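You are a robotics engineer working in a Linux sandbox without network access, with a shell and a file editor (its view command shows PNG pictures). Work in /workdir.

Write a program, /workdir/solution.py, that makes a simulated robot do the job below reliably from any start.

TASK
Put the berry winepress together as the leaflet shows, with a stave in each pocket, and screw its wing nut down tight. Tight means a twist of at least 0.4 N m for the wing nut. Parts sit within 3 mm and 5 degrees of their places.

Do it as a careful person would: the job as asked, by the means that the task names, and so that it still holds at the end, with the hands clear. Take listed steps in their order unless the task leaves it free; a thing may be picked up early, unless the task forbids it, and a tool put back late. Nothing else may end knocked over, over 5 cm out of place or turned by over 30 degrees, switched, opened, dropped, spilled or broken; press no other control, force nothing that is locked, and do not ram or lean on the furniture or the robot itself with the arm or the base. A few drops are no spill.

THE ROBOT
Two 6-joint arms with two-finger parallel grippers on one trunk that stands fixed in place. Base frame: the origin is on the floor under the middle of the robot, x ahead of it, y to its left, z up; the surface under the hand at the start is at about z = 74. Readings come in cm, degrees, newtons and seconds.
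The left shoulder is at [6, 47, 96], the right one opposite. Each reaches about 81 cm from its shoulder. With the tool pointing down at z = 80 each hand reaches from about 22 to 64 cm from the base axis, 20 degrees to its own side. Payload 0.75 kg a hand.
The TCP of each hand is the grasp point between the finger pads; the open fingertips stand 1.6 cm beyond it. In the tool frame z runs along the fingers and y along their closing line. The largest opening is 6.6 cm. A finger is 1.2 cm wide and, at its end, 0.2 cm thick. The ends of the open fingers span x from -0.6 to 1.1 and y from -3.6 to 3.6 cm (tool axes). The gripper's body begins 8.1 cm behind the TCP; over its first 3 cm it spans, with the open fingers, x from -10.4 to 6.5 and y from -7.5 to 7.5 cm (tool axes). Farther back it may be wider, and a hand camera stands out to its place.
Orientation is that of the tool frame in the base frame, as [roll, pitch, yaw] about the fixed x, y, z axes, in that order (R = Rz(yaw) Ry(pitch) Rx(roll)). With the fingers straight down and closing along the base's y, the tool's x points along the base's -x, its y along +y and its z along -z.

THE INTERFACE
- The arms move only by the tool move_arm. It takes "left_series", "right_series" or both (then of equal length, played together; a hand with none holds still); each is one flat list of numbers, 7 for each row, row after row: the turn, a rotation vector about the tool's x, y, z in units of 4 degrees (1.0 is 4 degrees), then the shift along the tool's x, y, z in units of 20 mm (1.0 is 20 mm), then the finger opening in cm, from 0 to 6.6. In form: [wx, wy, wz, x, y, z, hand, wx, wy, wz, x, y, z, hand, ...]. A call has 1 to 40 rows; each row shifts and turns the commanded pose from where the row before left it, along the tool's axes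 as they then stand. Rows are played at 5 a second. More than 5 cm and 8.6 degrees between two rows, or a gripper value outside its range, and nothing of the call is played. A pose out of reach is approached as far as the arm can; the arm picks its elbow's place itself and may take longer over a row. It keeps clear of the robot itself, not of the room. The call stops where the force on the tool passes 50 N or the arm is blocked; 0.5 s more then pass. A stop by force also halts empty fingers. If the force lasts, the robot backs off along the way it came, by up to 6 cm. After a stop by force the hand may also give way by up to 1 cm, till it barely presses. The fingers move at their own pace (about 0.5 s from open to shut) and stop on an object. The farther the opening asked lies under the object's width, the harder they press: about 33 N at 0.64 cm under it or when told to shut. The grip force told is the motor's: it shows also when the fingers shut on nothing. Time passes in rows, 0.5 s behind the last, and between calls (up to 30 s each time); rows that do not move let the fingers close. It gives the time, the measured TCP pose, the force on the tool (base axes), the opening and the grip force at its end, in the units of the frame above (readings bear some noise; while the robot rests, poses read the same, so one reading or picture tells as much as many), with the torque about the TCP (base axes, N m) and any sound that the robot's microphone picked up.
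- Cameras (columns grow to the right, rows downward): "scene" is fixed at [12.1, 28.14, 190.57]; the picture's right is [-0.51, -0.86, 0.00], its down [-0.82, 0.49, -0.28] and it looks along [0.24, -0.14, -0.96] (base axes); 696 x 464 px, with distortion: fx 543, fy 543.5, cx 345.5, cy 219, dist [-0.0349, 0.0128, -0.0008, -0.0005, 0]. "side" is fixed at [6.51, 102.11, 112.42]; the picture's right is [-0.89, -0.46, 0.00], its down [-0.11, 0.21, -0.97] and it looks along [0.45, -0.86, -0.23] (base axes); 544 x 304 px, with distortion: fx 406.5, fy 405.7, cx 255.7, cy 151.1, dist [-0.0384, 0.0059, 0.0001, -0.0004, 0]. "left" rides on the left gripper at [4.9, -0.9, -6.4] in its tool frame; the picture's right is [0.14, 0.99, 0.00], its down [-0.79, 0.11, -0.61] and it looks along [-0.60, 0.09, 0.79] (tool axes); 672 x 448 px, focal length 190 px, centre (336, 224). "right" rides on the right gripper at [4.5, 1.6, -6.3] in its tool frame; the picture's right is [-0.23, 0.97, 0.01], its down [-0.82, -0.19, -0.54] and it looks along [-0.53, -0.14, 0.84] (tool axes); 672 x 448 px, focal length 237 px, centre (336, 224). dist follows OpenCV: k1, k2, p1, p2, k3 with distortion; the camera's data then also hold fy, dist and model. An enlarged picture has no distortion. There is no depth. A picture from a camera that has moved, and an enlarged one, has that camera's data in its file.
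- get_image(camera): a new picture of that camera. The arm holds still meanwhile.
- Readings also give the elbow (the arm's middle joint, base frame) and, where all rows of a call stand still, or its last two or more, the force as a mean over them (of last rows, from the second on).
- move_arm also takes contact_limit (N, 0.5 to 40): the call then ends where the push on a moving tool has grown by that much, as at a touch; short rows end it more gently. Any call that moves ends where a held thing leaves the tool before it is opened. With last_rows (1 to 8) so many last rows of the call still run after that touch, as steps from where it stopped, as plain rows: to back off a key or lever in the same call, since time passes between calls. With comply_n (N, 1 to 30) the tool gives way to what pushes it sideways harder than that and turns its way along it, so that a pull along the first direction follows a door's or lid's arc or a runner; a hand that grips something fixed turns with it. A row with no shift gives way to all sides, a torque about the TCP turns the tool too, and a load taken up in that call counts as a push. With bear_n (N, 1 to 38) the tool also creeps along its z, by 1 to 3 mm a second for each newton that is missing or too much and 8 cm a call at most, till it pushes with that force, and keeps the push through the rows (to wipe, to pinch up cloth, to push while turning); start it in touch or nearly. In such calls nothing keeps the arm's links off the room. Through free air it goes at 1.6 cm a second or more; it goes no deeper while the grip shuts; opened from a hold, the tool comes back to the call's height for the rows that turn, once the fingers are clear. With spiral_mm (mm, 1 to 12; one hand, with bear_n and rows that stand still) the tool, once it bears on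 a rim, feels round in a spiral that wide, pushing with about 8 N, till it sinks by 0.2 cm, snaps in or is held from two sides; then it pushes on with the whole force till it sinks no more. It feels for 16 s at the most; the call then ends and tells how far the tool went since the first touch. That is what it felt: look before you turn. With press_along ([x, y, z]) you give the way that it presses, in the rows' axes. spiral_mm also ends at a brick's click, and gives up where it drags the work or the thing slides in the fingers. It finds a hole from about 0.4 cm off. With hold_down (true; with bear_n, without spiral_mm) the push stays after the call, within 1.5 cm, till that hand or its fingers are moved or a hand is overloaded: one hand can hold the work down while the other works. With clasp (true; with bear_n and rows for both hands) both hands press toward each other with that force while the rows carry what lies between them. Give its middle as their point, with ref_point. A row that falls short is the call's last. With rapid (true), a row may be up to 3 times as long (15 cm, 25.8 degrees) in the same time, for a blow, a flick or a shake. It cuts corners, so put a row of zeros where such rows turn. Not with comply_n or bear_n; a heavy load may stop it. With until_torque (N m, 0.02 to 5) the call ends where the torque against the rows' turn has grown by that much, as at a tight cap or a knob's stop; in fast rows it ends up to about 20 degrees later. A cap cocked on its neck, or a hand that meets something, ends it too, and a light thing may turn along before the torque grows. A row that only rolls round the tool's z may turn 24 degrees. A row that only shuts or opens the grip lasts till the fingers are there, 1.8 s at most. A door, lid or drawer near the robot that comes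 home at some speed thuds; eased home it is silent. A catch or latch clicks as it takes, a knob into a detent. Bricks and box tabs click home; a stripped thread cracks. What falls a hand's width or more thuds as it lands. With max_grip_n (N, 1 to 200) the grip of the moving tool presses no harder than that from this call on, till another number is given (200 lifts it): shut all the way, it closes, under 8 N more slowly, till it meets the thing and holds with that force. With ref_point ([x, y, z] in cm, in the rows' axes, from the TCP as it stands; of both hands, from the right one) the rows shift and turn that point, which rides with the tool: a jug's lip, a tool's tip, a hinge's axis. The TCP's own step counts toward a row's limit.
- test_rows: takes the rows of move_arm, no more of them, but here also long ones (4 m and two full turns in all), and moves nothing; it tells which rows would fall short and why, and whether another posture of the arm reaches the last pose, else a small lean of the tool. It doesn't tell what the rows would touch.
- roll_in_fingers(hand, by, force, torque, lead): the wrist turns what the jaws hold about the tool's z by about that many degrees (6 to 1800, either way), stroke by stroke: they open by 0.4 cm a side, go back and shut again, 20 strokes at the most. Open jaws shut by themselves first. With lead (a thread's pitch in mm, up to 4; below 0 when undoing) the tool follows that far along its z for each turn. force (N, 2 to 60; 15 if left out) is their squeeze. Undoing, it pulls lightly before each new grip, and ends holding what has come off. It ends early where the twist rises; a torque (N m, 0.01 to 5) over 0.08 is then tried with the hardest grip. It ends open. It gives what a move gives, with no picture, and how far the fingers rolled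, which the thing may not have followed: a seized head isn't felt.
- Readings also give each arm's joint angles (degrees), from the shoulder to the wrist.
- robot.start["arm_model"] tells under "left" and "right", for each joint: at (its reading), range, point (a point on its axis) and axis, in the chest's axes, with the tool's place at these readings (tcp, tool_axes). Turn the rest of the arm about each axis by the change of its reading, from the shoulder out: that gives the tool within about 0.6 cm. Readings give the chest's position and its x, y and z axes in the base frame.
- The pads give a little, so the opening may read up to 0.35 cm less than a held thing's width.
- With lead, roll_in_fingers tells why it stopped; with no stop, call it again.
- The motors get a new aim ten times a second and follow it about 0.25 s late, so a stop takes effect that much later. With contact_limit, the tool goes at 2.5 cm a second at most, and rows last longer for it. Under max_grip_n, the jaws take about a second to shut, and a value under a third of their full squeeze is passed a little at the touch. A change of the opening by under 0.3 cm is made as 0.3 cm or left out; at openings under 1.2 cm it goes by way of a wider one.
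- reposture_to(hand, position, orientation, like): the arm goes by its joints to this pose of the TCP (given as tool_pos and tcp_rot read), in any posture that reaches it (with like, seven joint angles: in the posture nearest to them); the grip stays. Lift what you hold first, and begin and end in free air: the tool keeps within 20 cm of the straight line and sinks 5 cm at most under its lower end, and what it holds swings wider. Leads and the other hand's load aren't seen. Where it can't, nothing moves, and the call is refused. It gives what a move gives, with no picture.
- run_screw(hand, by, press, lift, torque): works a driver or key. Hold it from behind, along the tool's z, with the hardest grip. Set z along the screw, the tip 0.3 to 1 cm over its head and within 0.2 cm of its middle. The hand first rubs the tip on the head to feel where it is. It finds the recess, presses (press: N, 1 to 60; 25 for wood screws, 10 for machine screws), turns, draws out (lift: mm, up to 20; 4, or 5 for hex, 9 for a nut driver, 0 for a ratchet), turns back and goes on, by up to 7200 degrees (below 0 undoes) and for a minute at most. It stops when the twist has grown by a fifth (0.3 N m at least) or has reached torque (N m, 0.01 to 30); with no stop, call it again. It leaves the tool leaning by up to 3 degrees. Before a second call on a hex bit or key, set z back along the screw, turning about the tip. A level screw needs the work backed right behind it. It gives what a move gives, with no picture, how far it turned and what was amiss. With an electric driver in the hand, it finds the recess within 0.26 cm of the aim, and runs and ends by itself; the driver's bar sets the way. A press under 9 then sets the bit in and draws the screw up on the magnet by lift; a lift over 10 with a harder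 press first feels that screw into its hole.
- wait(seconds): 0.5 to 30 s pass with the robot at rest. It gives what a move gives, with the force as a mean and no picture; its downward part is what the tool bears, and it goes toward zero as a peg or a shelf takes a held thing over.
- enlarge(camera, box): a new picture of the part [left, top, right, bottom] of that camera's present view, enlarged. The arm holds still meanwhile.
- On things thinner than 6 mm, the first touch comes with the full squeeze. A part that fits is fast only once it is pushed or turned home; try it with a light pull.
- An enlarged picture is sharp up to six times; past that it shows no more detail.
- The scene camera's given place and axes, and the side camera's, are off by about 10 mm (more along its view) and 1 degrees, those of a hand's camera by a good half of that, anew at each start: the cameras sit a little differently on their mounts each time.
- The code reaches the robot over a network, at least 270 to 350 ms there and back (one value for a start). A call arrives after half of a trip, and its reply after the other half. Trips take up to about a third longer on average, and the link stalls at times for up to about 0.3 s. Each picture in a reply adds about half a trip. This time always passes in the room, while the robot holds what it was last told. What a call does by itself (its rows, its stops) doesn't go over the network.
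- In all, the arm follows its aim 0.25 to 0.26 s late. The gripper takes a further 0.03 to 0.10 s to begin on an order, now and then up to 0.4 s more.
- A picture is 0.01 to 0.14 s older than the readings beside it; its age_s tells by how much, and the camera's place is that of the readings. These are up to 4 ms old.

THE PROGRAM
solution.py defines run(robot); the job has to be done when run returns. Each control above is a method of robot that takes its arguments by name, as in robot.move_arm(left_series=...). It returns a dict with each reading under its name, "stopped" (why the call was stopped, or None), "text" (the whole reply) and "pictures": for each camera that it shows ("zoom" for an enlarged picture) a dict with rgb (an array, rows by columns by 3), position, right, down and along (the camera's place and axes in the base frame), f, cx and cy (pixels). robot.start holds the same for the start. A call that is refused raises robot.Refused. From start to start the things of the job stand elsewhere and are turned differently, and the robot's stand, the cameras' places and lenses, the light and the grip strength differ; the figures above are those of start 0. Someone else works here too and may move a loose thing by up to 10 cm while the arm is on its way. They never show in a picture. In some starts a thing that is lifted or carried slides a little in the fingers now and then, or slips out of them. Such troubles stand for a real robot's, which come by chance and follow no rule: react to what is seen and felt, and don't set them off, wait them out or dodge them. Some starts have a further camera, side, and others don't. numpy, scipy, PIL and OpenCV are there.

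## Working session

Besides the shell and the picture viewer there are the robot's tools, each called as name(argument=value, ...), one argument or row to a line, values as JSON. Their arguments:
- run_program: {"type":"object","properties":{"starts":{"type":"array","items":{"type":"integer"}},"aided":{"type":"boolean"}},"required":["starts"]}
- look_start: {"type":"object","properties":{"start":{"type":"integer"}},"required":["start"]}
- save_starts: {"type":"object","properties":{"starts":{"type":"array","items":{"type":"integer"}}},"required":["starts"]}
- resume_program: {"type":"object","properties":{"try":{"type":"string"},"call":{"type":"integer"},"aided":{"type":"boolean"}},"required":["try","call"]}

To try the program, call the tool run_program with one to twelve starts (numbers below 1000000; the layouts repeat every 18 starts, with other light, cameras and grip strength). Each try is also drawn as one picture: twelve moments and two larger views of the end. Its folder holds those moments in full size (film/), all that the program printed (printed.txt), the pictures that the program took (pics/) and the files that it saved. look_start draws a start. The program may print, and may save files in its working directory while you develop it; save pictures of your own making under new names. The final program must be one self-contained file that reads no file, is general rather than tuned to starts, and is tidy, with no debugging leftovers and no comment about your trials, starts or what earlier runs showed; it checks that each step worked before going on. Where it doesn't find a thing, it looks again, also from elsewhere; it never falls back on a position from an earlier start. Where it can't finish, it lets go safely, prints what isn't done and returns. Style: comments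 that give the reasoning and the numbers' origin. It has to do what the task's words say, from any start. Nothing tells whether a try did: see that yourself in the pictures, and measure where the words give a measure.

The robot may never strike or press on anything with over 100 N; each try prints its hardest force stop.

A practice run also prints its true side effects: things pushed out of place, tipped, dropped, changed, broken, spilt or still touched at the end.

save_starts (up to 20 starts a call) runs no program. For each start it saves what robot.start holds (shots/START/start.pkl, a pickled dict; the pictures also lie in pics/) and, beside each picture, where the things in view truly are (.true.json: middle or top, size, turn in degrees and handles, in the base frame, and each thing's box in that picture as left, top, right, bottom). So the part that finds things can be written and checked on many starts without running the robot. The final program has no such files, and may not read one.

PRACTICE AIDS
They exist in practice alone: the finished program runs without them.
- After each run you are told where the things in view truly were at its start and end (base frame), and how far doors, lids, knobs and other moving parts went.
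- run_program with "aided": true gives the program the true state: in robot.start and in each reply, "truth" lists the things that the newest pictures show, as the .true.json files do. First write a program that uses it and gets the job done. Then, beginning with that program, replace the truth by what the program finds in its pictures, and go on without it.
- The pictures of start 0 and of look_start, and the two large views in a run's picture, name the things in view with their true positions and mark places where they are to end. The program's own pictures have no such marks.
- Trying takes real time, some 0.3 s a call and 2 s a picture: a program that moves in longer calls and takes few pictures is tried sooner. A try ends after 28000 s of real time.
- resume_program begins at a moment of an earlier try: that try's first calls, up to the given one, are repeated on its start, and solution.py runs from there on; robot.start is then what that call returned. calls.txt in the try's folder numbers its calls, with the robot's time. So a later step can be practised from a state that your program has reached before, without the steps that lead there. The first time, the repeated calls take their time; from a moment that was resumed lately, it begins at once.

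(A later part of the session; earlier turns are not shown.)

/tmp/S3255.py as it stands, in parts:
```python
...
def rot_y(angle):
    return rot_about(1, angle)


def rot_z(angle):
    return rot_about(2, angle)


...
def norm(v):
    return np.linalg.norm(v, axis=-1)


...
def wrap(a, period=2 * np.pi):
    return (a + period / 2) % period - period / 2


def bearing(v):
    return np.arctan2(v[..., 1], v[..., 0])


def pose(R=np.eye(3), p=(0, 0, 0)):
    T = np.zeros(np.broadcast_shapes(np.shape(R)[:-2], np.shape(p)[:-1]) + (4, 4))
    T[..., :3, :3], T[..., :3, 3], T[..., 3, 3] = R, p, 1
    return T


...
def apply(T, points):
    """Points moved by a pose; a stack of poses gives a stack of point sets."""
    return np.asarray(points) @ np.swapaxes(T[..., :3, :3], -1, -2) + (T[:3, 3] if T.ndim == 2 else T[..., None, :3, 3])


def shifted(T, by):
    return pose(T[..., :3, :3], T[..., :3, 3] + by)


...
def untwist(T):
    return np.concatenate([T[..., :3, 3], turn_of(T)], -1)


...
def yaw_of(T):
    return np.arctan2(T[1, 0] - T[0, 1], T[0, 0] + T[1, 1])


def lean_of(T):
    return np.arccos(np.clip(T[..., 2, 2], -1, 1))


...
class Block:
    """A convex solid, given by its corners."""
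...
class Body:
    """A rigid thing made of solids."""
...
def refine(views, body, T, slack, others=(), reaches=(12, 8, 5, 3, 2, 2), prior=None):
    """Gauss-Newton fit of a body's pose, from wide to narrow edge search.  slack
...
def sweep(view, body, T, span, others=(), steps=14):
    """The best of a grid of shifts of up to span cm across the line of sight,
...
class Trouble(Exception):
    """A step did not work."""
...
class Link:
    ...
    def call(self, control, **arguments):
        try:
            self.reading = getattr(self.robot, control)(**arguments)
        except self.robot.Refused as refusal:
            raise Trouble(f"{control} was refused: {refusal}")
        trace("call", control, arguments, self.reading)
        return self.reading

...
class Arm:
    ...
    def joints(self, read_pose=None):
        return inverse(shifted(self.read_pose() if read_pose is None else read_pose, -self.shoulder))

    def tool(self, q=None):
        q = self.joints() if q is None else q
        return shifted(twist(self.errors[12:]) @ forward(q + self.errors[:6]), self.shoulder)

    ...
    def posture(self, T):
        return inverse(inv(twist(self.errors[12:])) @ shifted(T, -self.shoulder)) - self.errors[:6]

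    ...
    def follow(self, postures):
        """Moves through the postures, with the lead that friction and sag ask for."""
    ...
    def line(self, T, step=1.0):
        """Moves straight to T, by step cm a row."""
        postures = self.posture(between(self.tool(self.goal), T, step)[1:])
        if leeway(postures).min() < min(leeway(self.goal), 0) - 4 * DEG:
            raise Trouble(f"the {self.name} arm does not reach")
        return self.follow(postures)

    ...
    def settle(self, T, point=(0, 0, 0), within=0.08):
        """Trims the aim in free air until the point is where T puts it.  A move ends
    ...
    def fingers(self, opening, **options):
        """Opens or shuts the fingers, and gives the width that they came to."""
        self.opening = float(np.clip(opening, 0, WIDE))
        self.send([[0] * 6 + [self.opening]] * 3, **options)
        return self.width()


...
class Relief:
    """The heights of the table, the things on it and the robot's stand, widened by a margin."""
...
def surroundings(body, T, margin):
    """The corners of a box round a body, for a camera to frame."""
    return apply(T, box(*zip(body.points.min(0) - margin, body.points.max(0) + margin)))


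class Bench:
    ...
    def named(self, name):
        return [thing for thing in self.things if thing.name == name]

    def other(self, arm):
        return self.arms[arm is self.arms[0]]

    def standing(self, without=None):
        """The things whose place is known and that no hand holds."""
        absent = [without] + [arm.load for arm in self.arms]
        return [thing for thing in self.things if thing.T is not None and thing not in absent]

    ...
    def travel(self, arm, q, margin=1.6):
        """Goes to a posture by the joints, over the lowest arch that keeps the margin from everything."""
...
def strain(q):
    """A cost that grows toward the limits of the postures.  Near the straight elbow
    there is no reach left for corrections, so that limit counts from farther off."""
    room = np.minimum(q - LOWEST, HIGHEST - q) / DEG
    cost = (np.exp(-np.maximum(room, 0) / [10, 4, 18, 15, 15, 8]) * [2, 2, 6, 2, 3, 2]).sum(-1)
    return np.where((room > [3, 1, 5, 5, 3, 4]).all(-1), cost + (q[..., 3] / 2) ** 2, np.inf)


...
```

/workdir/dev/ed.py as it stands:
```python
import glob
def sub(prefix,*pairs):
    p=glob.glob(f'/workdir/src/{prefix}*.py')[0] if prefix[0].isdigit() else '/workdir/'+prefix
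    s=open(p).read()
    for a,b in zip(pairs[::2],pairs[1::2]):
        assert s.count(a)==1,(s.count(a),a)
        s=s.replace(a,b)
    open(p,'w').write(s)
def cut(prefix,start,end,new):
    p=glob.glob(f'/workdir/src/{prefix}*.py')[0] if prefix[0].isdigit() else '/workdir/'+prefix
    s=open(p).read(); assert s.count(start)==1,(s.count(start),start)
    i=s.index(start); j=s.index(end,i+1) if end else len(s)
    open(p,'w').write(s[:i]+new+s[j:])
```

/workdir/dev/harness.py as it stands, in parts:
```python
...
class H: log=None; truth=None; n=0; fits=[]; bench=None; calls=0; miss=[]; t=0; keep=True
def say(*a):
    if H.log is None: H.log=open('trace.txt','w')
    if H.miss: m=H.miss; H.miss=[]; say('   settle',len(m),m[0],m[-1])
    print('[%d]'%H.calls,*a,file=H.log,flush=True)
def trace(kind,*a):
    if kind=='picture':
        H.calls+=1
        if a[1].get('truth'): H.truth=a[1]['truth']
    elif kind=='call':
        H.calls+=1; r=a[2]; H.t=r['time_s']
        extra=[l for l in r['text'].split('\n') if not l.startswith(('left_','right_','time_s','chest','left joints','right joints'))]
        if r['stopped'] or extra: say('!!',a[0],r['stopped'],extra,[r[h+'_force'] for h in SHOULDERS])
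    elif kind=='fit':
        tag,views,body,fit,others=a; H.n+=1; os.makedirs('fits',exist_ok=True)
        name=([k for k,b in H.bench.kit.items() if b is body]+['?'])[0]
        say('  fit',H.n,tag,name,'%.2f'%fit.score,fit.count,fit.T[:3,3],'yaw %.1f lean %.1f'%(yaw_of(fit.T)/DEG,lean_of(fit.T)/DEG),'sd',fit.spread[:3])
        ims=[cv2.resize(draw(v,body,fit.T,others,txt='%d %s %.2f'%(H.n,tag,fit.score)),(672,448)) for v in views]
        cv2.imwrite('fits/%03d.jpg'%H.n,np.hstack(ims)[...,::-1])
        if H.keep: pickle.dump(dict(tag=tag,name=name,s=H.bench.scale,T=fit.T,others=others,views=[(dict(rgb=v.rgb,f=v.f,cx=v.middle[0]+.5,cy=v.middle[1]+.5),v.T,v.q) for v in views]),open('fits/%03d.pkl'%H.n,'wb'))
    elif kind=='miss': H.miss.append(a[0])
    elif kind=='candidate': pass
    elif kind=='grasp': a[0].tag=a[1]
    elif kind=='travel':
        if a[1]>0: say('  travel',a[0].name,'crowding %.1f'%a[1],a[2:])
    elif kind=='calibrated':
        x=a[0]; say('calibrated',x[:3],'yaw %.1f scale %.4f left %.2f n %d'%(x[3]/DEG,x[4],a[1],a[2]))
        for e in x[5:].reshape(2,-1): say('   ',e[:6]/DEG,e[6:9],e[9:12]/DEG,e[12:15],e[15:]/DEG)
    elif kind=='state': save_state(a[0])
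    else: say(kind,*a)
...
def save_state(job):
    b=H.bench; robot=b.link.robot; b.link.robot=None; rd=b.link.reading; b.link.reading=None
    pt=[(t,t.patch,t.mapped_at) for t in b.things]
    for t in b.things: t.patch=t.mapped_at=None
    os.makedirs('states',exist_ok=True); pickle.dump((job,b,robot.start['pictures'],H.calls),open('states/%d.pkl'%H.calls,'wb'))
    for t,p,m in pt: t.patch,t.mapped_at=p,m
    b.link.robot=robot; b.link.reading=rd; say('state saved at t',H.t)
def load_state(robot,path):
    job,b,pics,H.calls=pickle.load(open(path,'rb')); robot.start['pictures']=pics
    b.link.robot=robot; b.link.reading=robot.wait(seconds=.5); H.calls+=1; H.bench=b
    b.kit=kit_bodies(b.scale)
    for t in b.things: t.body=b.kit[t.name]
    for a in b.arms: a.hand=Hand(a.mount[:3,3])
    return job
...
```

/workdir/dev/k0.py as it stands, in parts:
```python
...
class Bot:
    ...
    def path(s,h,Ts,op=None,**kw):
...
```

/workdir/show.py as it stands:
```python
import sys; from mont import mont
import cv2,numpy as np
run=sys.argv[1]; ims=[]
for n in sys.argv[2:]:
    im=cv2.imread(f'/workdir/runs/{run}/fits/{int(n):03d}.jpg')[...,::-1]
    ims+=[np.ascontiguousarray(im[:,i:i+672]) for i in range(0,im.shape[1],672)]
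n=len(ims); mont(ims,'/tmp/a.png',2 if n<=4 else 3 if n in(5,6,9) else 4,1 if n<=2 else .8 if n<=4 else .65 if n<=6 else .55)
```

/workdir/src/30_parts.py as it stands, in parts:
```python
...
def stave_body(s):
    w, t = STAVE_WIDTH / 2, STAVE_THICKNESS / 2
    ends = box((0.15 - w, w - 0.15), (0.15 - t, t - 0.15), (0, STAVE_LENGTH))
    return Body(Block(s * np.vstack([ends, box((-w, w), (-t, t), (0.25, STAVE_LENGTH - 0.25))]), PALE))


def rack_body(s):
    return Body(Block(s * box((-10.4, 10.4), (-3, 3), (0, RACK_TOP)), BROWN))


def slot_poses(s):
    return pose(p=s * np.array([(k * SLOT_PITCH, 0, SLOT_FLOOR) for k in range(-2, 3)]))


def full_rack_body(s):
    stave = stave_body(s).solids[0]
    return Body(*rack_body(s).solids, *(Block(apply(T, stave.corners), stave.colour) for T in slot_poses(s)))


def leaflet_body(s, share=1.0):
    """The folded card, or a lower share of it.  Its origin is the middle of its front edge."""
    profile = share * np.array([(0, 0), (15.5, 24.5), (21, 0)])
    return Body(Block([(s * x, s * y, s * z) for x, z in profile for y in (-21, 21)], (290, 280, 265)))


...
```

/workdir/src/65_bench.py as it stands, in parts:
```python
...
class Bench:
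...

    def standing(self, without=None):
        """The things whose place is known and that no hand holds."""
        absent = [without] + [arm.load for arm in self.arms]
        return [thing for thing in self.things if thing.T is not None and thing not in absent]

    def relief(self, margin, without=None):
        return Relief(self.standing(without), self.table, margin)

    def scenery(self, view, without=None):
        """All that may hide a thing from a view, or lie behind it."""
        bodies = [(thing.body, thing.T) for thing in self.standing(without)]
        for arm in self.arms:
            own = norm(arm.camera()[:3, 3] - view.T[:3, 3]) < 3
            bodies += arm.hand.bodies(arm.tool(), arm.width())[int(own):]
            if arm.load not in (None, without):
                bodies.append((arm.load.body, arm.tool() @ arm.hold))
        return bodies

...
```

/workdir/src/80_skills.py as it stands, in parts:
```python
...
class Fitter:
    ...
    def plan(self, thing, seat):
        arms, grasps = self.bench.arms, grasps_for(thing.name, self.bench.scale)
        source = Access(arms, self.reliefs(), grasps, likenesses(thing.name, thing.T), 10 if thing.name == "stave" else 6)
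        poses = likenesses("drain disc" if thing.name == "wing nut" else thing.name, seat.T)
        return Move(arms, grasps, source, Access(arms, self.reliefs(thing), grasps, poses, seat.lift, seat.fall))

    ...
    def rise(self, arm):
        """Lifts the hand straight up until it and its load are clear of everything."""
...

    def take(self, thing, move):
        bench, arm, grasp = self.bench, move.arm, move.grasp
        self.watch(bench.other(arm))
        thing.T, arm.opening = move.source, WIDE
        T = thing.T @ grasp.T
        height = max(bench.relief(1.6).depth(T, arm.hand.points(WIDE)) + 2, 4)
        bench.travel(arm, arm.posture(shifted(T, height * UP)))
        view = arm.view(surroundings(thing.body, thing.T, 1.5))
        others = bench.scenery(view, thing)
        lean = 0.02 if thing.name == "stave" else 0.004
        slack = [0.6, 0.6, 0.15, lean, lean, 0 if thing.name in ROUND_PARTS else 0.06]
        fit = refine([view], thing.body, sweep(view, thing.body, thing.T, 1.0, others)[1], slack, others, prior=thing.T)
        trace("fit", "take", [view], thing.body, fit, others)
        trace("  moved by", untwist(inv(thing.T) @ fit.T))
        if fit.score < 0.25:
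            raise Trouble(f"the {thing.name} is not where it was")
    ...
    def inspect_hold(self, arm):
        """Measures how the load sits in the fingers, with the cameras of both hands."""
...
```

```bash
cd /workdir && head -4 runs/016_start1/trace.txt; grep "moved by" runs/015_start1/trace.txt;  python3 show.py 016_start1 1
```

```text
[339] PART stave right (0, 24, 0, np.float64(0.9)) 2.3717208898831723 0.4294269935425973
[339]   travel right crowding 0.7 (9, 32)
[342]   fit 1 take stave 0.14 73 [ 42.99 -29.01  75.07] yaw -117.4 lean 0.1 sd [0.26 0.11 0.14]
[342]   moved by [ 0.01  0.06  0.   -0.    0.    0.  ]
[106]   moved by [ 0.07 -0.02  0.01 -0.    0.   -0.02]
[135]   moved by [ 0.02  0.13 -0.01 -0.    0.   -0.  ]
[164]   moved by [-0.02  0.15  0.02 -0.    0.   -0.01]
[196]   moved by [0.   0.06 0.05 0.   0.   0.  ]
[228]   moved by [-0.07 -0.43 -0.01  0.   -0.   -0.01]
[263]   moved by [ 0.08  0.14  0.02  0.   -0.    0.04]
[286]   moved by [-0.04  0.38 -0.02 -0.    0.    0.  ]
[313]   moved by [ 0.14  0.12 -0.01 -0.01  0.   -0.01]
[341]   moved by [ 0.25  0.1   0.03  0.   -0.   -0.  ]
```

View /tmp/a.png

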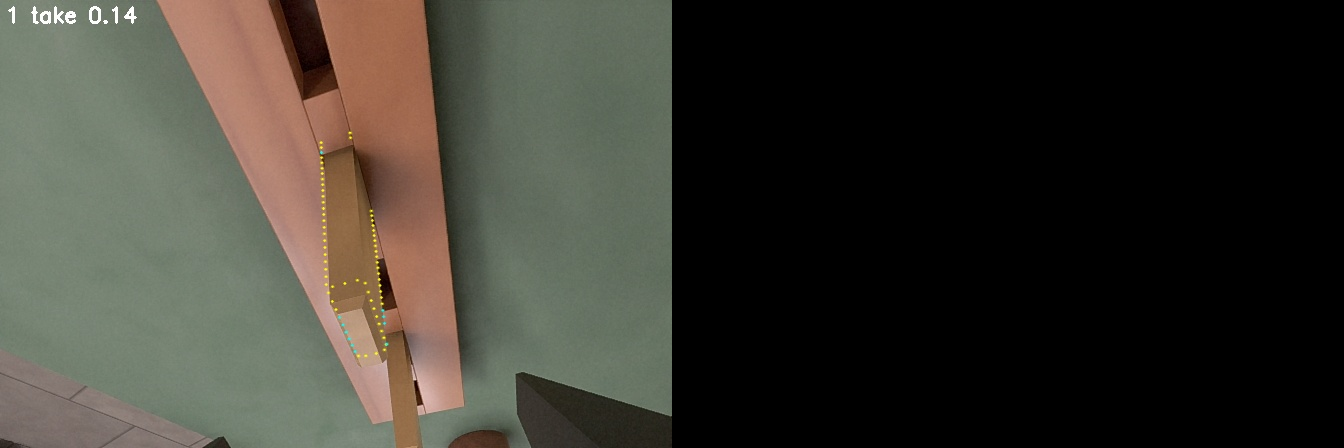

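```bash
cd /workdir/dev && python3 - <<'EOF'
from ed import *
cut('30','def full_rack_body','def leaflet_body','''def loaded_rack_body(s, slots):
    stave = stave_body(s).solids[0]
    return Body(*rack_body(s).solids, *(Block(apply(T, stave.corners), stave.colour) for T in slots))


''')
sub('30','full_rack_body(s)','loaded_rack_body(s, slot_poses(s))')
sub('65','def standing(self, without=None):','def standing(self, *without):','absent = [without] + [','absent = [*without] + [',
'def relief(self, margin, without=None):\n        return Relief(self.standing(without)','def relief(self, margin, *without):\n        return Relief(self.standing(*without)',
'def scenery(self, view, without=None):','def scenery(self, view, *without):','in self.standing(without)]','in self.standing(*without)]','not in (None, without)','not in (None, *without)')
cut('80','        view = arm.view(surroundings(thing.body, thing.T, 1.5))','        T = thing.T @ grasp.T\n        arm.opening = grasp','''        self.sight(arm, thing)
''')
sub('80','    def take(self','''    def group(self, thing):
        """The things that move as one with a thing, and their body in the frame of the first."""
        bench = self.bench
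        for rack in bench.named("rack"):
            slots = (rack.T @ slot_poses(bench.scale))[:, :3, 3]
            staves = [stave for stave in bench.standing() if stave.name == "stave" and norm(slots - stave.T[:3, 3]).min() < 0.7]
            if thing in staves:
                return [rack] + staves, loaded_rack_body(bench.scale, [inv(rack.T) @ stave.T for stave in staves])
        return [thing], thing.body

    def sight(self, arm, thing):
        bench = self.bench
        things, body = self.group(thing)
        T = things[0].T
        view = arm.view(surroundings(body, T, 1.5))
        others = bench.scenery(view, *things)
        slack = [0.6, 0.6, 0.1, 0.004, 0.004, 0 if thing.name in ROUND_PARTS else 0.06]
        fit = refine([view], body, sweep(view, body, T, 1.0, others)[1], slack, others, prior=T)
        trace("fit", "take", [view], body, fit, others)
        trace("  moved by", untwist(inv(T) @ fit.T))
        if fit.score < 0.3:
            raise Trouble(f"the {thing.name} is not where it was")
        for member in things:
            member.T = fit.T @ inv(T) @ member.T

    def take(self''')
sub('dev/harness.py','name=name,s=','name=name,body=body,s=')
EOF
```

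```text
(no output)
```

resume_program(
  try="015_start1",
  call=338,
)

```text
start 1: the program ran to its end; ended at 1022 s after 104 calls; force stops 0; side effects: none; picture: runs/017_start1/film.png
truly, at the start (base frame, cm): stave middle [37.8, 27.4, 78.8], turned 85.0 degrees; stave middle [37.5, 23.6, 78.8], turned 85.0 degrees; stave middle [37.2, 19.7, 78.8], turned -97.0 degrees; stave middle [36.8, 15.9, 78.8], turned 85.0 degrees; stave middle [36.5, 12.1, 78.8], turned 85.0 degrees; stave middle [44.5, -25.7, 78.8], turned 62.0 degrees; stave middle [42.7, -29.1, 78.8], turned 62.0 degrees; stave middle [40.9, -32.5, 78.8], turned 62.0 degrees; stave middle [39.2, -35.9, 78.8], turned 62.0 degrees; stave middle [37.4, -39.3, 78.8], turned -116.0 degrees; drain disc middle [54.4, 26.0, 75.1], turned 180.0 degrees; pressing plate middle [36.9, 3.3, 75.9], turned 47.0 degrees; spacer block middle [34.7, -52.1, 75.5], turned -76.0 degrees; thrust collar middle [54.0, -24.8, 74.8], turned -112.0 degrees; hoop middle [58.4, 7.2, 75.9], turned 90.0 degrees; wing nut middle [61.8, -48.5, 75.8], turned -71.0 degrees
truly, at the end (base frame, cm): stave middle [56.2, -5.8, 81.3], turned -44.0 degrees; stave middle [48.2, -10.1, 81.3], turned 100.0 degrees; stave middle [50.6, -5.0, 81.3], turned -152.0 degrees; stave middle [53.6, -4.5, 81.3], turned -8.0 degrees; stave middle [57.2, -11.4, 81.3], turned 64.0 degrees; stave middle [57.6, -8.4, 81.3], turned 100.0 degrees; stave middle [48.6, -7.1, 81.3], turned -116.0 degrees; stave middle [52.3, -14.0, 81.3], turned 171.0 degrees; stave middle [55.2, -13.5, 81.3], turned -152.0 degrees; stave middle [49.6, -12.8, 81.3], turned -45.0 degrees; drain disc middle [52.9, -9.3, 80.5], turned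 -143.0 degrees; pressing plate middle [38.0, 4.7, 75.9], turned 49.0 degrees; spacer block middle [34.7, -52.1, 75.5], turned -76.0 degrees; thrust collar middle [54.0, -24.8, 74.8], turned -112.0 degrees; hoop middle [53.1, -9.2, 85.8], turned 81.0 degrees; wing nut middle [61.8, -48.5, 75.8], turned -71.0 degrees
EXC "/tmp/S3331.py", line 994, in travel
    raise Trouble(f"the {arm.name} arm was stopped on its way")
dv.Trouble: the right arm was stopped on its way
```

```bash
cd /workdir; grep -E "take|moved" runs/017_start1/trace.txt | head -4; sed -n '/PART hoop/,$p' runs/017_start1/trace.txt | grep -v "saved" | cut -c1-140
```

```text
[342]   fit 1 take ? 0.70 316 [ 41.02 -32.67  74.41] yaw 62.2 lean 0.0 sd [0.1  0.02 0.06]
[342]   moved by [-0.33 -0.02  0.11 -0.   -0.   -0.  ]
[374]   fit 5 take ? 0.67 172 [ 41.03 -32.71  74.45] yaw 62.2 lean 0.0 sd [0.06 0.02 0.05]
[374]   moved by [-0.04 -0.03  0.04 -0.    0.    0.  ]
[395] PART hoop left (0, 54, 0, np.float64(0.5)) 5.8968293711228945 0.0
[395]   travel right crowding 2.2 (9, 64)
[401]   fit 9 take hoop 0.82 276 [58.53  7.3  74.29] yaw 0.5 lean 0.0 sd [0.05 0.02 0.02]
[401]   moved by [ 0.   -0.03 -0.01  0.   -0.    0.01]
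[405]    settle 3 [ 0.01 -0.09  0.25] [-0.01 -0.09  0.01]
[405]   gripped 0.53 0.48002691156783384 [ 0.05 -0.06 -0.01]
[411]   slid [-0.05 -0.02  0.09 -0.11 -0.01  0.42] 0.48
[411]   fit 10 hold hoop 0.48 675 [53.11 -9.15 91.75] yaw -8.0 lean 0.7 sd [0.02 0.02 0.01]
[419]    settle 7 [-0.13  0.1  -0.87] [-0.03 -0.01 -0.12]
[419]   down 0.55 [0.02 0.   0.17] [-2.1, 0.2, 3.6]
[420]   down 0.0 [ 0.16 -0.08  0.53] [-1.4, 1.0, 5.6]
[422]   slid [ 0.05 -0.02 -0.04  0.25  0.16  0.01] 0.52
[422]   fit 11 hold hoop 0.52 619 [53.19 -9.21 84.55] yaw -7.8 lean 0.5 sd [0.02 0.02 0.01]
[427]   fit 12 check hoop 0.64 667 [53.25 -9.15 84.16] yaw -8.4 lean 1.9 sd [0.01 0.01 0.01]
[427]   sits [ 0.14 -0.01  0.13 -1.04  1.64 -0.78]
[428] PART pressing plate right (0, 33, 0, np.float64(3.5)) 2.0568202594115443 0.09876570371047536
[428]   travel left crowding 0.1 (9, 79)
[435]   fit 13 take pressing plate 0.82 228 [37.06  3.43 74.29] yaw 105.0 lean 0.0 sd [0.02 0.01 0.02]
[435]   moved by [-0.05 -0.01 -0.01 -0.   -0.   -0.  ]
[438]    settle 2 [0.1  0.03 0.02] [ 0.07 -0.03  0.03]
[438]   gripped 3.34 3.456193763288404 [0.04 0.07 0.03]
[442] !! move_arm stopped in row 7 (right hand): the held thing left the tool; the commanded pose is now the measured one ['stopped in row 7
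[442] Traceback (most recent call last):
  File "/workdir/dev/harness.py", line 52, in run
    try: f(robot)
         ~^^^^^^^
  File "solution.py", line 13, in run
    F.take(thing,m); b.link.call('wait',seconds=.5); save_state((m,seat)); F.put(m,seat)
                                                                           ~~~~~^^^^^^^^
  File "/tmp/S3331.py", line 1335, in put
    bench.travel(arm, arm.posture(tool_at(seat.lift)))
    ~~~~~~~~~~~~^^^^^^^^^^^^^^^^^^^^^^^^^^^^^^^^^^^^^^
  File "/tmp/S3331.py", line 994, in travel
    raise Trouble(f"the {arm.name} arm was stopped on its way")
dv.Trouble: the right arm was stopped on its way
```

```bash
cd /workdir && grep '!!' runs/017_start1/trace.txt; python3 show.py 017_start1 11 12
```

```text
[442] !! move_arm stopped in row 7 (right hand): the held thing left the tool; the commanded pose is now the measured one ['stopped in row 7 (right hand): the held thing left the tool; the commanded pose is now the measured one'] [[-1.2, -1.4, -0.1], [-2.6, -3.1, -1.0]]
```

View /tmp/a.png

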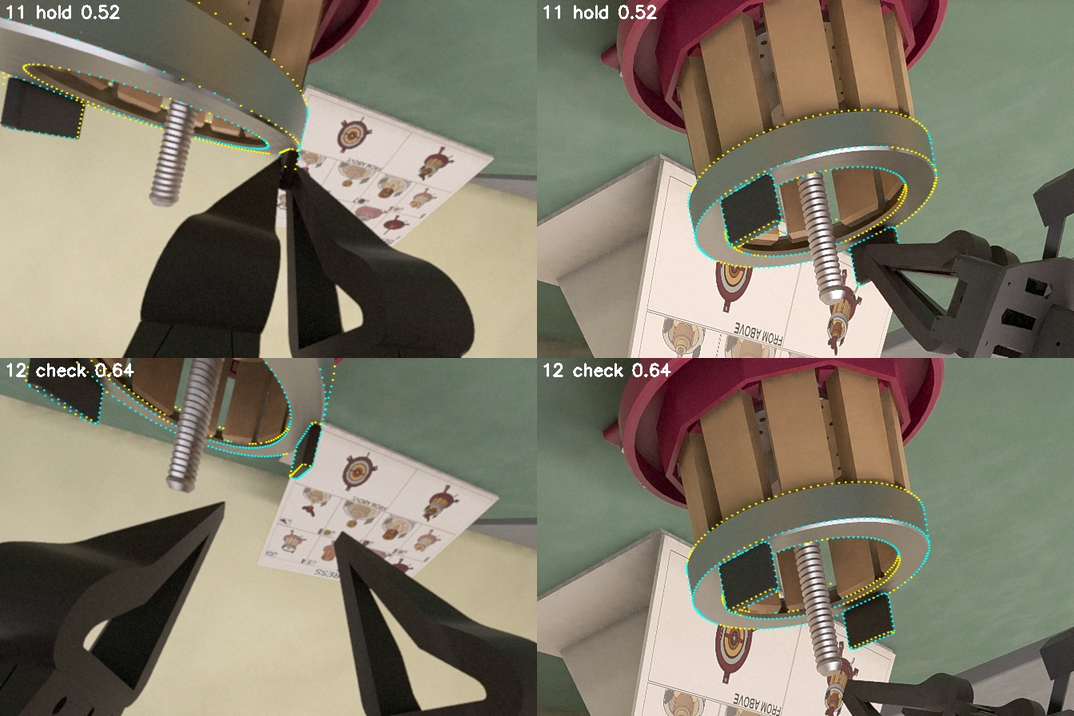

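```bash
cd /workdir && tail -8 runs/017_start1/calls.txt | cut -c1-200; cat > solution.py <<'EOF'
import sys; sys.path.insert(0,'/workdir/dev')
from harness import *
@guarded
def run(robot):
    load_state(robot,'/workdir/runs/017_start1/states/428.pkl'); b=H.bench; F=Fitter(b)
    jobs=[(b.named(n)[0],F.seat(n)) for n in ('pressing plate','spacer block','thrust collar','wing nut')]
    for thing,seat in jobs:
        m=F.plan(thing,seat)
        say('PART',thing.name,m.arm.name,m.grasp.tag,m.cost,m.fall)
        F.take(thing,m); b.link.call('wait',seconds=.5); save_state((m,seat))
        if thing.name=='wing nut': break
        F.put(m,seat)
        b.link.call('wait',seconds=.5); save_state(None)
EOF
```

```text
435 1009.3 s enlarge
436 1010.9 s move_arm
437 1012.9 s move_arm
438 1014.5 s move_arm
439 1016.7 s move_arm
440 1018.3 s move_arm
441 1019.5 s wait
442 1022.1 s move_arm
```

resume_program(
  try="017_start1",
  call=428,
)

```text
start 1: the program ran to its end; ended at 1169 s after 94 calls; force stops 0; side effects: hb press wing nut is still touched; picture: runs/018_start1/film.png
truly, at the start (base frame, cm): stave middle [37.8, 27.4, 78.8], turned 85.0 degrees; stave middle [37.5, 23.6, 78.8], turned 85.0 degrees; stave middle [37.2, 19.7, 78.8], turned -97.0 degrees; stave middle [36.8, 15.9, 78.8], turned 85.0 degrees; stave middle [36.5, 12.1, 78.8], turned 85.0 degrees; stave middle [44.5, -25.7, 78.8], turned 62.0 degrees; stave middle [42.7, -29.1, 78.8], turned 62.0 degrees; stave middle [40.9, -32.5, 78.8], turned 62.0 degrees; stave middle [39.2, -35.9, 78.8], turned 62.0 degrees; stave middle [37.4, -39.3, 78.8], turned -116.0 degrees; drain disc middle [54.4, 26.0, 75.1], turned 180.0 degrees; pressing plate middle [36.9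, 3.3, 75.9], turned 47.0 degrees; spacer block middle [34.7, -52.1, 75.5], turned -76.0 degrees; thrust collar middle [54.0, -24.8, 74.8], turned -112.0 degrees; hoop middle [58.4, 7.2, 75.9], turned 90.0 degrees; wing nut middle [61.8, -48.5, 75.8], turned -71.0 degrees
truly, at the end (base frame, cm): stave middle [56.3, -5.8, 81.3], turned -44.0 degrees; stave middle [48.3, -10.1, 81.3], turned 100.0 degrees; stave middle [50.7, -5.0, 81.3], turned -152.0 degrees; stave middle [53.6, -4.5, 81.3], turned -8.0 degrees; stave middle [57.3, -11.4, 81.3], turned 64.0 degrees; stave middle [57.6, -8.4, 81.3], turned 100.0 degrees; stave middle [48.6, -7.2, 81.3], turned -116.0 degrees; stave middle [52.3, -13.9, 81.3], turned 172.0 degrees; stave middle [55.2, -13.5, 81.3], turned -152.0 degrees; stave middle [49.6, -12.8, 81.3], turned -44.0 degrees; drain disc middle [52.9, -9.3, 80.5], turned -143.0 degrees; pressing plate middle [52.9, -9.2, 83.0], turned -47.0 degrees; spacer block middle [52.8, -9.3, 86.0], turned 66.0 degrees; thrust collar middle [53.0, -9.4, 87.8], turned -135.0 degrees; hoop middle [53.0, -9.2, 85.7], turned 81.0 degrees; wing nut middle [61.6, -48.6, 79.3], turned -70.0 degrees
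```

```bash
cd /workdir; cat runs/018_start1/trace.txt | grep -v "saved" | cut -c1-140
```

```text
[429] PART pressing plate right (0, 33, 0, np.float64(3.5)) 2.0568202594115443 0.09876570371047536
[429]   travel left crowding 0.1 (9, 79)
[436]   fit 1 take pressing plate 0.81 222 [37.04  3.42 74.28] yaw 105.0 lean 0.0 sd [0.02 0.01 0.02]
[436]   moved by [-0.06  0.01 -0.02 -0.   -0.    0.  ]
[439]    settle 2 [ 0.02  0.02 -0.08] [-0.04 -0.02 -0.  ]
[439]   gripped 3.34 3.456193763288404 [-0.01  0.03 -0.  ]
[445]   slid [ 0.01 -0.03  0.02 -0.15  0.55  0.09] 0.73
[445]   fit 2 hold pressing plate 0.73 462 [53.15 -9.1  92.15] yaw 7.2 lean 0.4 sd [0.02 0.02 0.02]
[448]    settle 2 [ 0.03  0.05 -0.05] [-0.03  0.07  0.01]
[448]   down 7.97 [-0.05  0.02  0.06] [3.0, 2.8, 5.6]
[449]   down 0.1 [-0.01  0.02  0.07] [2.2, 3.7, 5.0]
[451]   slid [-0.01  0.    0.02  0.16  0.21 -0.11] 0.65
[451]   fit 3 hold pressing plate 0.65 94 [53.12 -9.1  81.59] yaw 7.4 lean 0.3 sd [0.08 0.05 0.03]
[456]   fit 4 check pressing plate 0.65 238 [53.11 -9.06 81.37] yaw 7.4 lean 0.6 sd [0.03 0.02 0.03]
[456]   sits [ 0.    0.06 -0.06 -0.18 -0.59  0.  ]
[457] PART spacer block right (0, 33, 0, np.float64(5.0)) 1.903486976966593 0.0
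[460]   fit 5 take spacer block 0.97 146 [ 35.07 -52.07  74.32] yaw -135.0 lean 0.0 sd [0.02 0.01 0.02]
[460]   moved by [-0.04  0.11  0.02  0.   -0.    0.  ]
[464]    settle 3 [-0.19 -0.   -0.09] [-0.01 -0.06 -0.02]
[464]   gripped 4.87 4.992279880305472 [ 0.02 -0.06 -0.03]
[471]   slid [ 0.03  0.    0.   -0.49  0.14  0.32] 0.63
[471]   fit 6 hold spacer block 0.63 248 [53.15 -8.94 92.25] yaw 7.5 lean 0.7 sd [0.03 0.02 0.02]
[475]    settle 3 [-0.05  0.12  0.05] [-0.06  0.03 -0.08]
[475]   down 4.51 [-0.01  0.07 -0.03] [2.8, 2.4, 5.0]
[476]   down 0.0 [-0.07  0.04  0.04] [3.2, 3.0, 4.3]
[478]   slid [-0.01 -0.01  0.02  0.35  0.06 -0.23] 0.48
[478]   fit 7 hold spacer block 0.48 200 [53.07 -9.11 84.91] yaw 7.8 lean 0.6 sd [0.04 0.03 0.02]
[483]   fit 8 check spacer block 0.63 236 [53.05 -9.09 84.85] yaw 7.4 lean 0.1 sd [0.02 0.02 0.02]
[483]   sits [-0.06  0.03 -0.03 -0.11 -0.01  0.  ]
[484] PART thrust collar right (0, 33, 0, np.float64(3.1)) 1.5772262186766903 0.0
[486]   fit 9 take thrust collar 0.86 124 [ 54.33 -24.65  74.33] yaw 90.0 lean 0.0 sd [0.05 0.02 0.04]
[486]   moved by [-0.01 -0.07  0.02  0.   -0.   -0.  ]
[490]    settle 3 [ 0.01 -0.16  0.03] [ 0.    0.   -0.08]
[490]   gripped 2.94 3.0721722340341366 [ 0.09  0.07 -0.06]
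[496]   slid [-0.03  0.01 -0.01  0.02 -0.45 -0.01] 0.54
[496]   fit 10 hold thrust collar 0.54 164 [53.35 -8.97 92.1 ] yaw 67.4 lean 0.5 sd [0.05 0.02 0.02]
[501]    settle 4 [ 0.16  0.05 -0.02] [-0.   -0.01 -0.03]
[501]   down 2.02 [-0.01 -0.08  0.16] [2.6, 2.2, 5.6]
[502]   down 0.0 [ 0.06 -0.05  0.17] [3.9, 2.4, 4.7]
[504]   slid [-0.05 -0.01  0.12  0.19 -0.19 -0.13] 0.3
[504]   fit 11 hold thrust collar 0.30 136 [53.24 -9.07 87.47] yaw 66.9 lean 0.5 sd [0.07 0.03 0.02]
[509]   fit 12 check thrust collar 0.66 163 [53.16 -9.17 87.35] yaw 67.4 lean 0.3 sd [0.03 0.02 0.02]
[509]   sits [-0.03 -0.05 -0.03 -0.29  0.02  0.  ]
[510] PART wing nut right (0, 33, 0, np.float64(2.9)) 1.7955376144669222 0.0
[512]   fit 13 take wing nut 0.69 169 [ 62.18 -48.33  74.35] yaw -70.3 lean 0.0 sd [0.04 0.01 0.03]
[512]   moved by [ 0.05  0.06  0.05 -0.   -0.    0.  ]
[519]    settle 6 [-0.15 -0.21 -0.19] [0.   0.01 0.11]
[519]   gripped 2.81 2.8801614694070032 [0.   0.01 0.11]
```

```bash
cd /workdir && ls runs/018_start1/states; cat > solution.py <<'EOF'
import sys; sys.path.insert(0,'/workdir/dev')
from harness import *
@guarded
def run(robot):
    m,seat=load_state(robot,'/workdir/runs/018_start1/states/522.pkl'); b=H.bench; F=Fitter(b); arm=m.arm; thing=arm.load; s=b.scale
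    def at(h,a): return shifted(m.target,h*UP)@pose(rot_z(a))@inv(arm.hold)
    A=np.arange(-150,151,5)*DEG
    ok=A[np.isfinite(strain(arm.posture(at(seat.lift,A))))]; say(ok/DEG)
    a0,a1=ok.max()-10*DEG,ok.min()+10*DEG
    def rep(tag):
        T=inv(m.target)@arm.tool()@arm.hold; r=b.link.reading
        say(tag,T[:3,3],'yaw %.1f lean %.1f'%(yaw_of(T)/DEG,lean_of(T)/DEG),r[arm.name+'_force'],r[arm.name+'_ft_torque'])
    def look():
        views=[c.view(surroundings(thing.body,thing.T,1.5)) for c in (arm,b.other(arm))]; others=b.scenery(views[0],thing)
        fit=refine(views,thing.body,thing.T,[.2,.2,.5,.04,.04,.1],others,(24,16,12,8,5,3,2,2)); trace('fit','nut',views,thing.body,fit,others)
        thing.T=fit.T; T=inv(m.target)@fit.T; say('nut',T[:3,3],'yaw %.1f lean %.1f'%(yaw_of(T)/DEG,lean_of(T)/DEG))
    b.travel(arm,arm.posture(at(seat.lift,a0))); F.inspect_hold(arm); foot=arm.hold[:3,3]
    say('entry',seat.entry)
    arm.line(at(seat.entry+1,a0)); arm.settle(at(seat.entry+1,a0),foot,.15)
    arm.line(at(seat.entry+.3,a0),.5); arm.settle(at(seat.entry+.3,a0),foot); rep('above')
    for d in (0,.2,.4,.6,.8):
        arm.line(at(seat.entry-d,a0),.2); rep('down %.1f'%d)
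    F.inspect_hold(arm); rep('seen')
    for a in np.linspace(a0,a1,7)[1:]:
        arm.follow(arm.posture(at(seat.entry-.8,np.linspace(a0,a,8)[1:]))); a0=a; rep('turn %.0f'%(a/DEG))
    F.inspect_hold(arm); rep('seen')
    thing.T=arm.tool()@arm.hold; arm.line(shifted(arm.tool(arm.goal),.3*UP)); arm.fingers(4.5); arm.load=None; F.rise(arm); look()
    b.link.call('wait',seconds=.5); save_state((m,seat)); say([t for t in H.truth if 'nut' in t['name']])
EOF
```

```text
442.pkl
457.pkl
467.pkl
484.pkl
493.pkl
510.pkl
522.pkl
```

resume_program(
  try="018_start1",
  call=522,
  aided=true,
)

```text
start 1: the program ran to its end; ended at 1214 s after 29 calls; force stops 0; side effects: none; picture: runs/019_start1/film.png
truly, at the start (base frame, cm): stave middle [37.8, 27.4, 78.8], turned 85.0 degrees; stave middle [37.5, 23.6, 78.8], turned 85.0 degrees; stave middle [37.2, 19.7, 78.8], turned -97.0 degrees; stave middle [36.8, 15.9, 78.8], turned 85.0 degrees; stave middle [36.5, 12.1, 78.8], turned 85.0 degrees; stave middle [44.5, -25.7, 78.8], turned 62.0 degrees; stave middle [42.7, -29.1, 78.8], turned 62.0 degrees; stave middle [40.9, -32.5, 78.8], turned 62.0 degrees; stave middle [39.2, -35.9, 78.8], turned 62.0 degrees; stave middle [37.4, -39.3, 78.8], turned -116.0 degrees; drain disc middle [54.4, 26.0, 75.1], turned 180.0 degrees; pressing plate middle [36.9, 3.3, 75.9], turned 47.0 degrees; spacer block middle [34.7, -52.1, 75.5], turned -76.0 degrees; thrust collar middle [54.0, -24.8, 74.8], turned -112.0 degrees; hoop middle [58.4, 7.2, 75.9], turned 90.0 degrees; wing nut middle [61.8, -48.5, 75.8], turned -71.0 degrees
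truly, at the end (base frame, cm): stave middle [56.3, -5.8, 81.3], turned -44.0 degrees; stave middle [48.2, -10.2, 81.3], turned 100.0 degrees; stave middle [50.7, -5.0, 81.3], turned -152.0 degrees; stave middle [53.6, -4.5, 81.3], turned -8.0 degrees; stave middle [57.3, -11.4, 81.3], turned 64.0 degrees; stave middle [57.6, -8.4, 81.3], turned 100.0 degrees; stave middle [48.6, -7.2, 81.3], turned -116.0 degrees; stave middle [52.3, -13.9, 81.3], turned 172.0 degrees; stave middle [55.2, -13.5, 81.3], turned -152.0 degrees; stave middle [49.6, -12.8, 81.3], turned -44.0 degrees; drain disc middle [52.9, -9.3, 80.5], turned -143.0 degrees; pressing plate middle [52.9, -9.3, 83.0], turned -50.0 degrees; spacer block middle [52.9, -9.3, 86.0], turned 66.0 degrees; thrust collar middle [52.9, -9.4, 87.8], turned -134.0 degrees; hoop middle [53.0, -9.2, 85.7], turned 81.0 degrees; wing nut middle [52.9, -9.3, 91.2], turned -17.0 degrees
```

```bash
cd /workdir; cat runs/019_start1/trace.txt | grep -v "saved" | cut -c1-400; python3 show.py 019_start1 2 3 4
```

```text
[523] [-95. -90. -85. -80. -75. -70. -65. -60. -55. -50. -45. -40. -35. -30. -25. -20. -15. -10.  -5.   0.   5.  10.  15.  20.  25.  30.  35.  40.]
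[526]   slid [ 0.03 -0.02 -0.01  0.06  0.23 -0.24] 0.52
[526]   fit 1 hold wing nut 0.52 257 [53.23 -9.22 92.36] yaw 97.5 lean 0.5 sd [0.07 0.03 0.02]
[526] entry 1.5648877317111374
[530]    settle 4 [ 0.08 -0.13 -0.29] [-0.04  0.03  0.1 ]
[530] above [0.01 0.05 1.97] yaw 29.8 lean 0.1 [6.2, 2.7, 2.2] [-0.14, 0.19, 0.14]
[531] down 0.0 [0.01 0.   1.72] yaw 29.7 lean 0.1 [5.6, 2.5, 1.9] [-0.15, 0.12, 0.11]
[532] down 0.2 [ 0.06 -0.04  1.7 ] yaw 29.7 lean 0.4 [7.1, 2.7, 4.3] [-0.22, 0.18, 0.14]
[533] down 0.4 [ 0.09 -0.07  1.69] yaw 29.6 lean 0.5 [3.6, 1.0, 3.1] [-0.25, 0.18, 0.15]
[534] down 0.6 [ 0.14 -0.11  1.68] yaw 29.7 lean 0.6 [3.8, 2.0, 3.8] [-0.22, 0.19, 0.16]
[535] down 0.8 [ 0.03 -0.04  1.21] yaw 29.7 lean 0.5 [4.5, 0.4, 5.2] [-0.23, 0.18, 0.05]
[537]   slid [ 0.03  0.02 -0.01  0.3   0.44  0.19] 0.51
[537]   fit 2 hold wing nut 0.51 257 [53.16 -9.16 89.73] yaw 96.8 lean 0.8 sd [0.07 0.03 0.02]
[537] seen [-0.02 -0.06  1.2 ] yaw 29.4 lean 0.8 [4.5, 0.4, 5.2] [-0.23, 0.18, 0.05]
[538] turn 11 [-0.01 -0.04  1.19] yaw 10.6 lean 0.5 [21.2, 12.1, -1.8] [-0.07, 0.39, 0.18]
[539] turn -8 [ 0.02 -0.04  1.18] yaw -8.3 lean 0.7 [17.6, 10.5, -0.6] [-0.18, 0.43, 0.18]
[540] turn -28 [ 0.01 -0.02  1.18] yaw -27.3 lean 0.7 [19.0, 13.4, -1.2] [-0.17, 0.4, 0.05]
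[541] turn -47 [ 0.01 -0.02  1.18] yaw -46.3 lean 0.3 [-13.2, -14.0, -4.2] [0.28, -0.3, 0.12]
[542] turn -66 [ 0.02 -0.02  1.16] yaw -65.3 lean 0.3 [-12.3, -14.9, -3.4] [0.09, -0.24, 0.18]
[543] turn -85 [ 0.01 -0.02  1.16] yaw -84.7 lean 0.3 [-13.2, -17.9, -4.4] [0.33, 0.0, 0.23]
[545]   slid [ 0.09 -0.01 -0.01  0.34  0.49 -0.23] 0.5
[545]   fit 3 hold wing nut 0.50 248 [53.05 -9.11 89.65] yaw -17.4 lean 0.4 sd [0.06 0.04 0.02]
[545] seen [-0.02  0.07  1.13] yaw -84.7 lean 0.4 [-13.2, -17.9, -4.4] [0.33, 0.0, 0.23]
[550]   fit 4 nut wing nut 0.51 354 [53.16 -9.13 89.62] yaw -16.8 lean 0.3 sd [0.03 0.03 0.02]
[550] nut [ 0.   -0.04  1.09] yaw -84.2 lean 0.3
[551] [{'name': 'wing nut', 'centre': [52.9, -9.3, 91.2], 'size': [8.1, 2.9, 3.3], 'yaw': -17.0, 'tilt': 0, 'foot_top_z': [89.6, 92.8]}]
```

View /tmp/a.png

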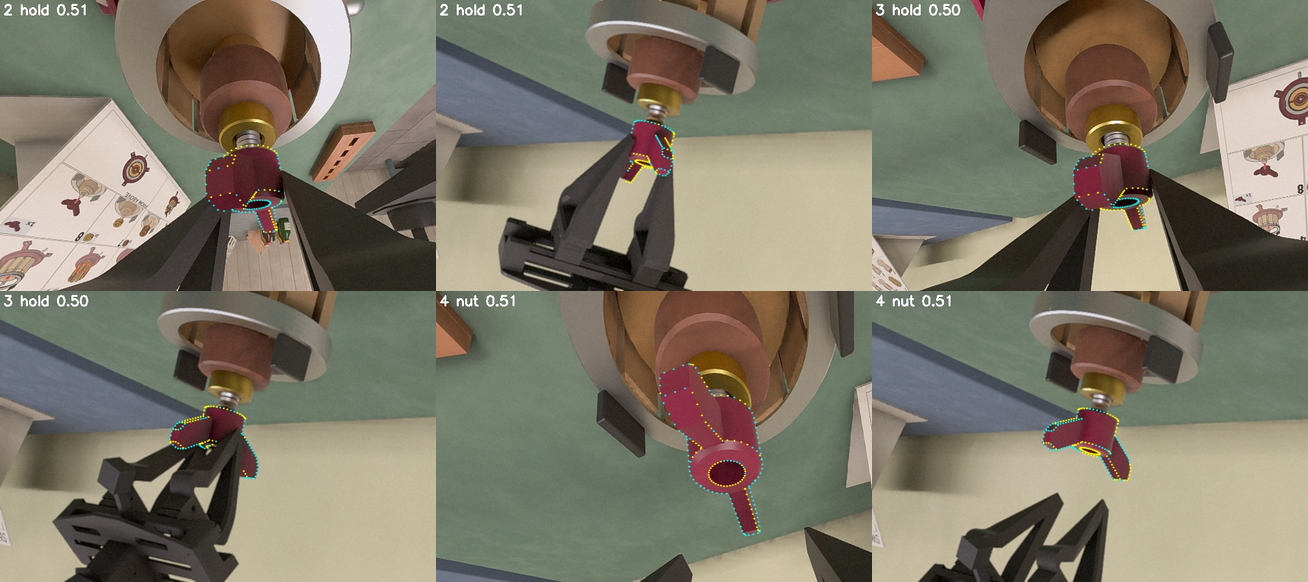

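```bash
cd /workdir && cat > solution.py <<'EOF'
import sys; sys.path.insert(0,'/workdir/dev')
from harness import *
@guarded
def run(robot):
    m,seat=load_state(robot,'/workdir/runs/019_start1/states/551.pkl'); b=H.bench; F=Fitter(b); arm=m.arm; thing=b.named('wing nut')[0]; s=b.scale
    log=[]
    def look():
        views=[c.view(surroundings(thing.body,thing.T,1.5)) for c in (arm,b.other(arm))]; others=b.scenery(views[0],thing)
        fit=refine(views,thing.body,thing.T,[.05,.05,.2,.01,.01,.2],others,(24,16,12,8,5,3,2,2)); trace('fit','nut',views,thing.body,fit,others)
        thing.T=fit.T; say('nut height %.3f'%(fit.T[2,3]-seat.T[2,3]))
    c=seat.T[:3,3]; head=bearing(c-arm.shoulder); R=rot_z(head)@rot_y(np.pi-30*DEG)
    def at(a): return pose(R,thing.T[:3,3]+rot_z(a)@[3.4*s,0,2.2*s])@pose(p=[0,0,-TIP])
    tip=np.array([0,0,TIP]); arm.opening=0
    for stroke in range(10):
        w=head+np.pi+wrap(yaw_of(thing.T)-head-np.pi+60*DEG,np.pi)-60*DEG   # wing between near+30 and near-150
        a=w+30*DEG; end=head+15*DEG
        arm.line(shifted(at(a),3*UP)); arm.line(at(a),.5)
        slow=thing.T[2,3]-c[2]<.3; tight=False
        for a1 in np.linspace(a,end,int((a-end)/(8*DEG))+1 if slow else 2)[1:]:
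            arm.follow(arm.posture(at(np.linspace(a,a1,2+int((a-a1)/(8*DEG)))[1:]))); a=a1
            p=apply(arm.tool(),tip)-thing.T[:3,3]; r=b.link.reading; lag=wrap(bearing(p)-a)
            log.append((arm.joints(),arm.joints(arm.command),arm.goal,arm.side,r[arm.name+'_force'],r[arm.name+'_ft_torque'],a,p))
            if not slow or lag>3*DEG: say('a %.0f lag %.1f r %.2f z %.2f'%((a-head)/DEG,lag/DEG,norm(p[:2]),p[2]),r[arm.name+'_force'])
            if lag>35*DEG or r['stopped']: tight=True; break
        thing.T=pose(rot_z(bearing(p)-16*DEG),thing.T[:3,3]-.3*s*(w-bearing(p))%(2*np.pi)*0*UP)
        look()
        if tight: break
        arm.line(shifted(at(a+8*DEG),3*UP))
        if thing.T[2,3]-c[2]<.3: b.link.call('wait',seconds=.5); save_state((m,seat))
    pickle.dump(log,open('log.pkl','wb'))
    arm.line(at(bearing(p)+10*DEG)); look(); arm.line(shifted(arm.tool(arm.goal),4*UP))
EOF
```

```text
(no output)
```

resume_program(
  try="019_start1",
  call=551,
)

```text
start 1: the program ran to its end; ended at 1364 s after 66 calls; force stops 0; side effects: none; picture: runs/020_start1/film.png
truly, at the start (base frame, cm): stave middle [37.8, 27.4, 78.8], turned 85.0 degrees; stave middle [37.5, 23.6, 78.8], turned 85.0 degrees; stave middle [37.2, 19.7, 78.8], turned -97.0 degrees; stave middle [36.8, 15.9, 78.8], turned 85.0 degrees; stave middle [36.5, 12.1, 78.8], turned 85.0 degrees; stave middle [44.5, -25.7, 78.8], turned 62.0 degrees; stave middle [42.7, -29.1, 78.8], turned 62.0 degrees; stave middle [40.9, -32.5, 78.8], turned 62.0 degrees; stave middle [39.2, -35.9, 78.8], turned 62.0 degrees; stave middle [37.4, -39.3, 78.8], turned -116.0 degrees; drain disc middle [54.4, 26.0, 75.1], turned 180.0 degrees; pressing plate middle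 [36.9, 3.3, 75.9], turned 47.0 degrees; spacer block middle [34.7, -52.1, 75.5], turned -76.0 degrees; thrust collar middle [54.0, -24.8, 74.8], turned -112.0 degrees; hoop middle [58.4, 7.2, 75.9], turned 90.0 degrees; wing nut middle [61.8, -48.5, 75.8], turned -71.0 degrees
truly, at the end (base frame, cm): stave middle [56.3, -5.8, 81.3], turned -44.0 degrees; stave middle [48.2, -10.2, 81.3], turned 100.0 degrees; stave middle [50.7, -5.0, 81.3], turned -152.0 degrees; stave middle [53.6, -4.5, 81.3], turned -8.0 degrees; stave middle [57.3, -11.4, 81.3], turned 64.0 degrees; stave middle [48.6, -7.2, 81.3], turned -116.0 degrees; stave middle [52.3, -13.9, 81.3], turned 172.0 degrees; stave middle [49.6, -12.8, 81.3], turned -44.0 degrees; drain disc middle [52.9, -9.3, 80.5], turned -143.0 degrees; pressing plate middle [52.9, -9.3, 83.0], turned -50.0 degrees; spacer block middle [52.9, -9.3, 86.0], turned 66.0 degrees; thrust collar middle [52.9, -9.4, 87.8], turned -134.0 degrees; hoop middle [53.0, -9.2, 85.7], turned 81.0 degrees; wing nut middle [52.9, -9.3, 90.4], turned 51.0 degrees; stave stand middle [40.5, -33.0, 75.4], turned -118.0 degrees; stave stand middle [36.8, 19.7, 75.4], turned -95.0 degrees
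```

```bash
cd /workdir; cat runs/020_start1/trace.txt | cut -c1-200 | grep -v "  fit"
```

```text
[555] a 15 lag 6.1 r 3.42 z 3.01 [-18.0, -12.8, -2.4]
[557] nut height 1.050
[561] a 15 lag 5.9 r 3.40 z 2.98 [-18.8, -12.6, -2.7]
[563] nut height 0.954
[567] a 15 lag 5.5 r 3.48 z 3.03 [-17.9, -11.7, -2.4]
[569] nut height 0.901
[573] a 15 lag 6.4 r 3.46 z 3.01 [-17.6, -12.3, -2.6]
[575] nut height 0.808
[579] a 15 lag 0.9 r 3.37 z 3.24 [-19.9, -15.5, -0.6]
[581] nut height 0.715
[585] a 15 lag 3.5 r 3.37 z 3.28 [-19.2, -15.8, -0.7]
[587] nut height 0.628
[591] a 15 lag 5.9 r 3.41 z 2.95 [-18.1, -12.0, -2.9]
[593] nut height 0.534
[597] a 15 lag 6.1 r 3.48 z 3.05 [-18.1, -12.5, -1.5]
[599] nut height 0.450
[603] a 15 lag 5.6 r 3.50 z 3.12 [-10.9, -6.0, 0.7]
[605] nut height 0.364
[609] a 15 lag 6.2 r 3.49 z 2.89 [-17.3, -11.6, -2.3]
[611] nut height 0.298
[613] state saved at t 1358.6
[616] nut height 0.302
```

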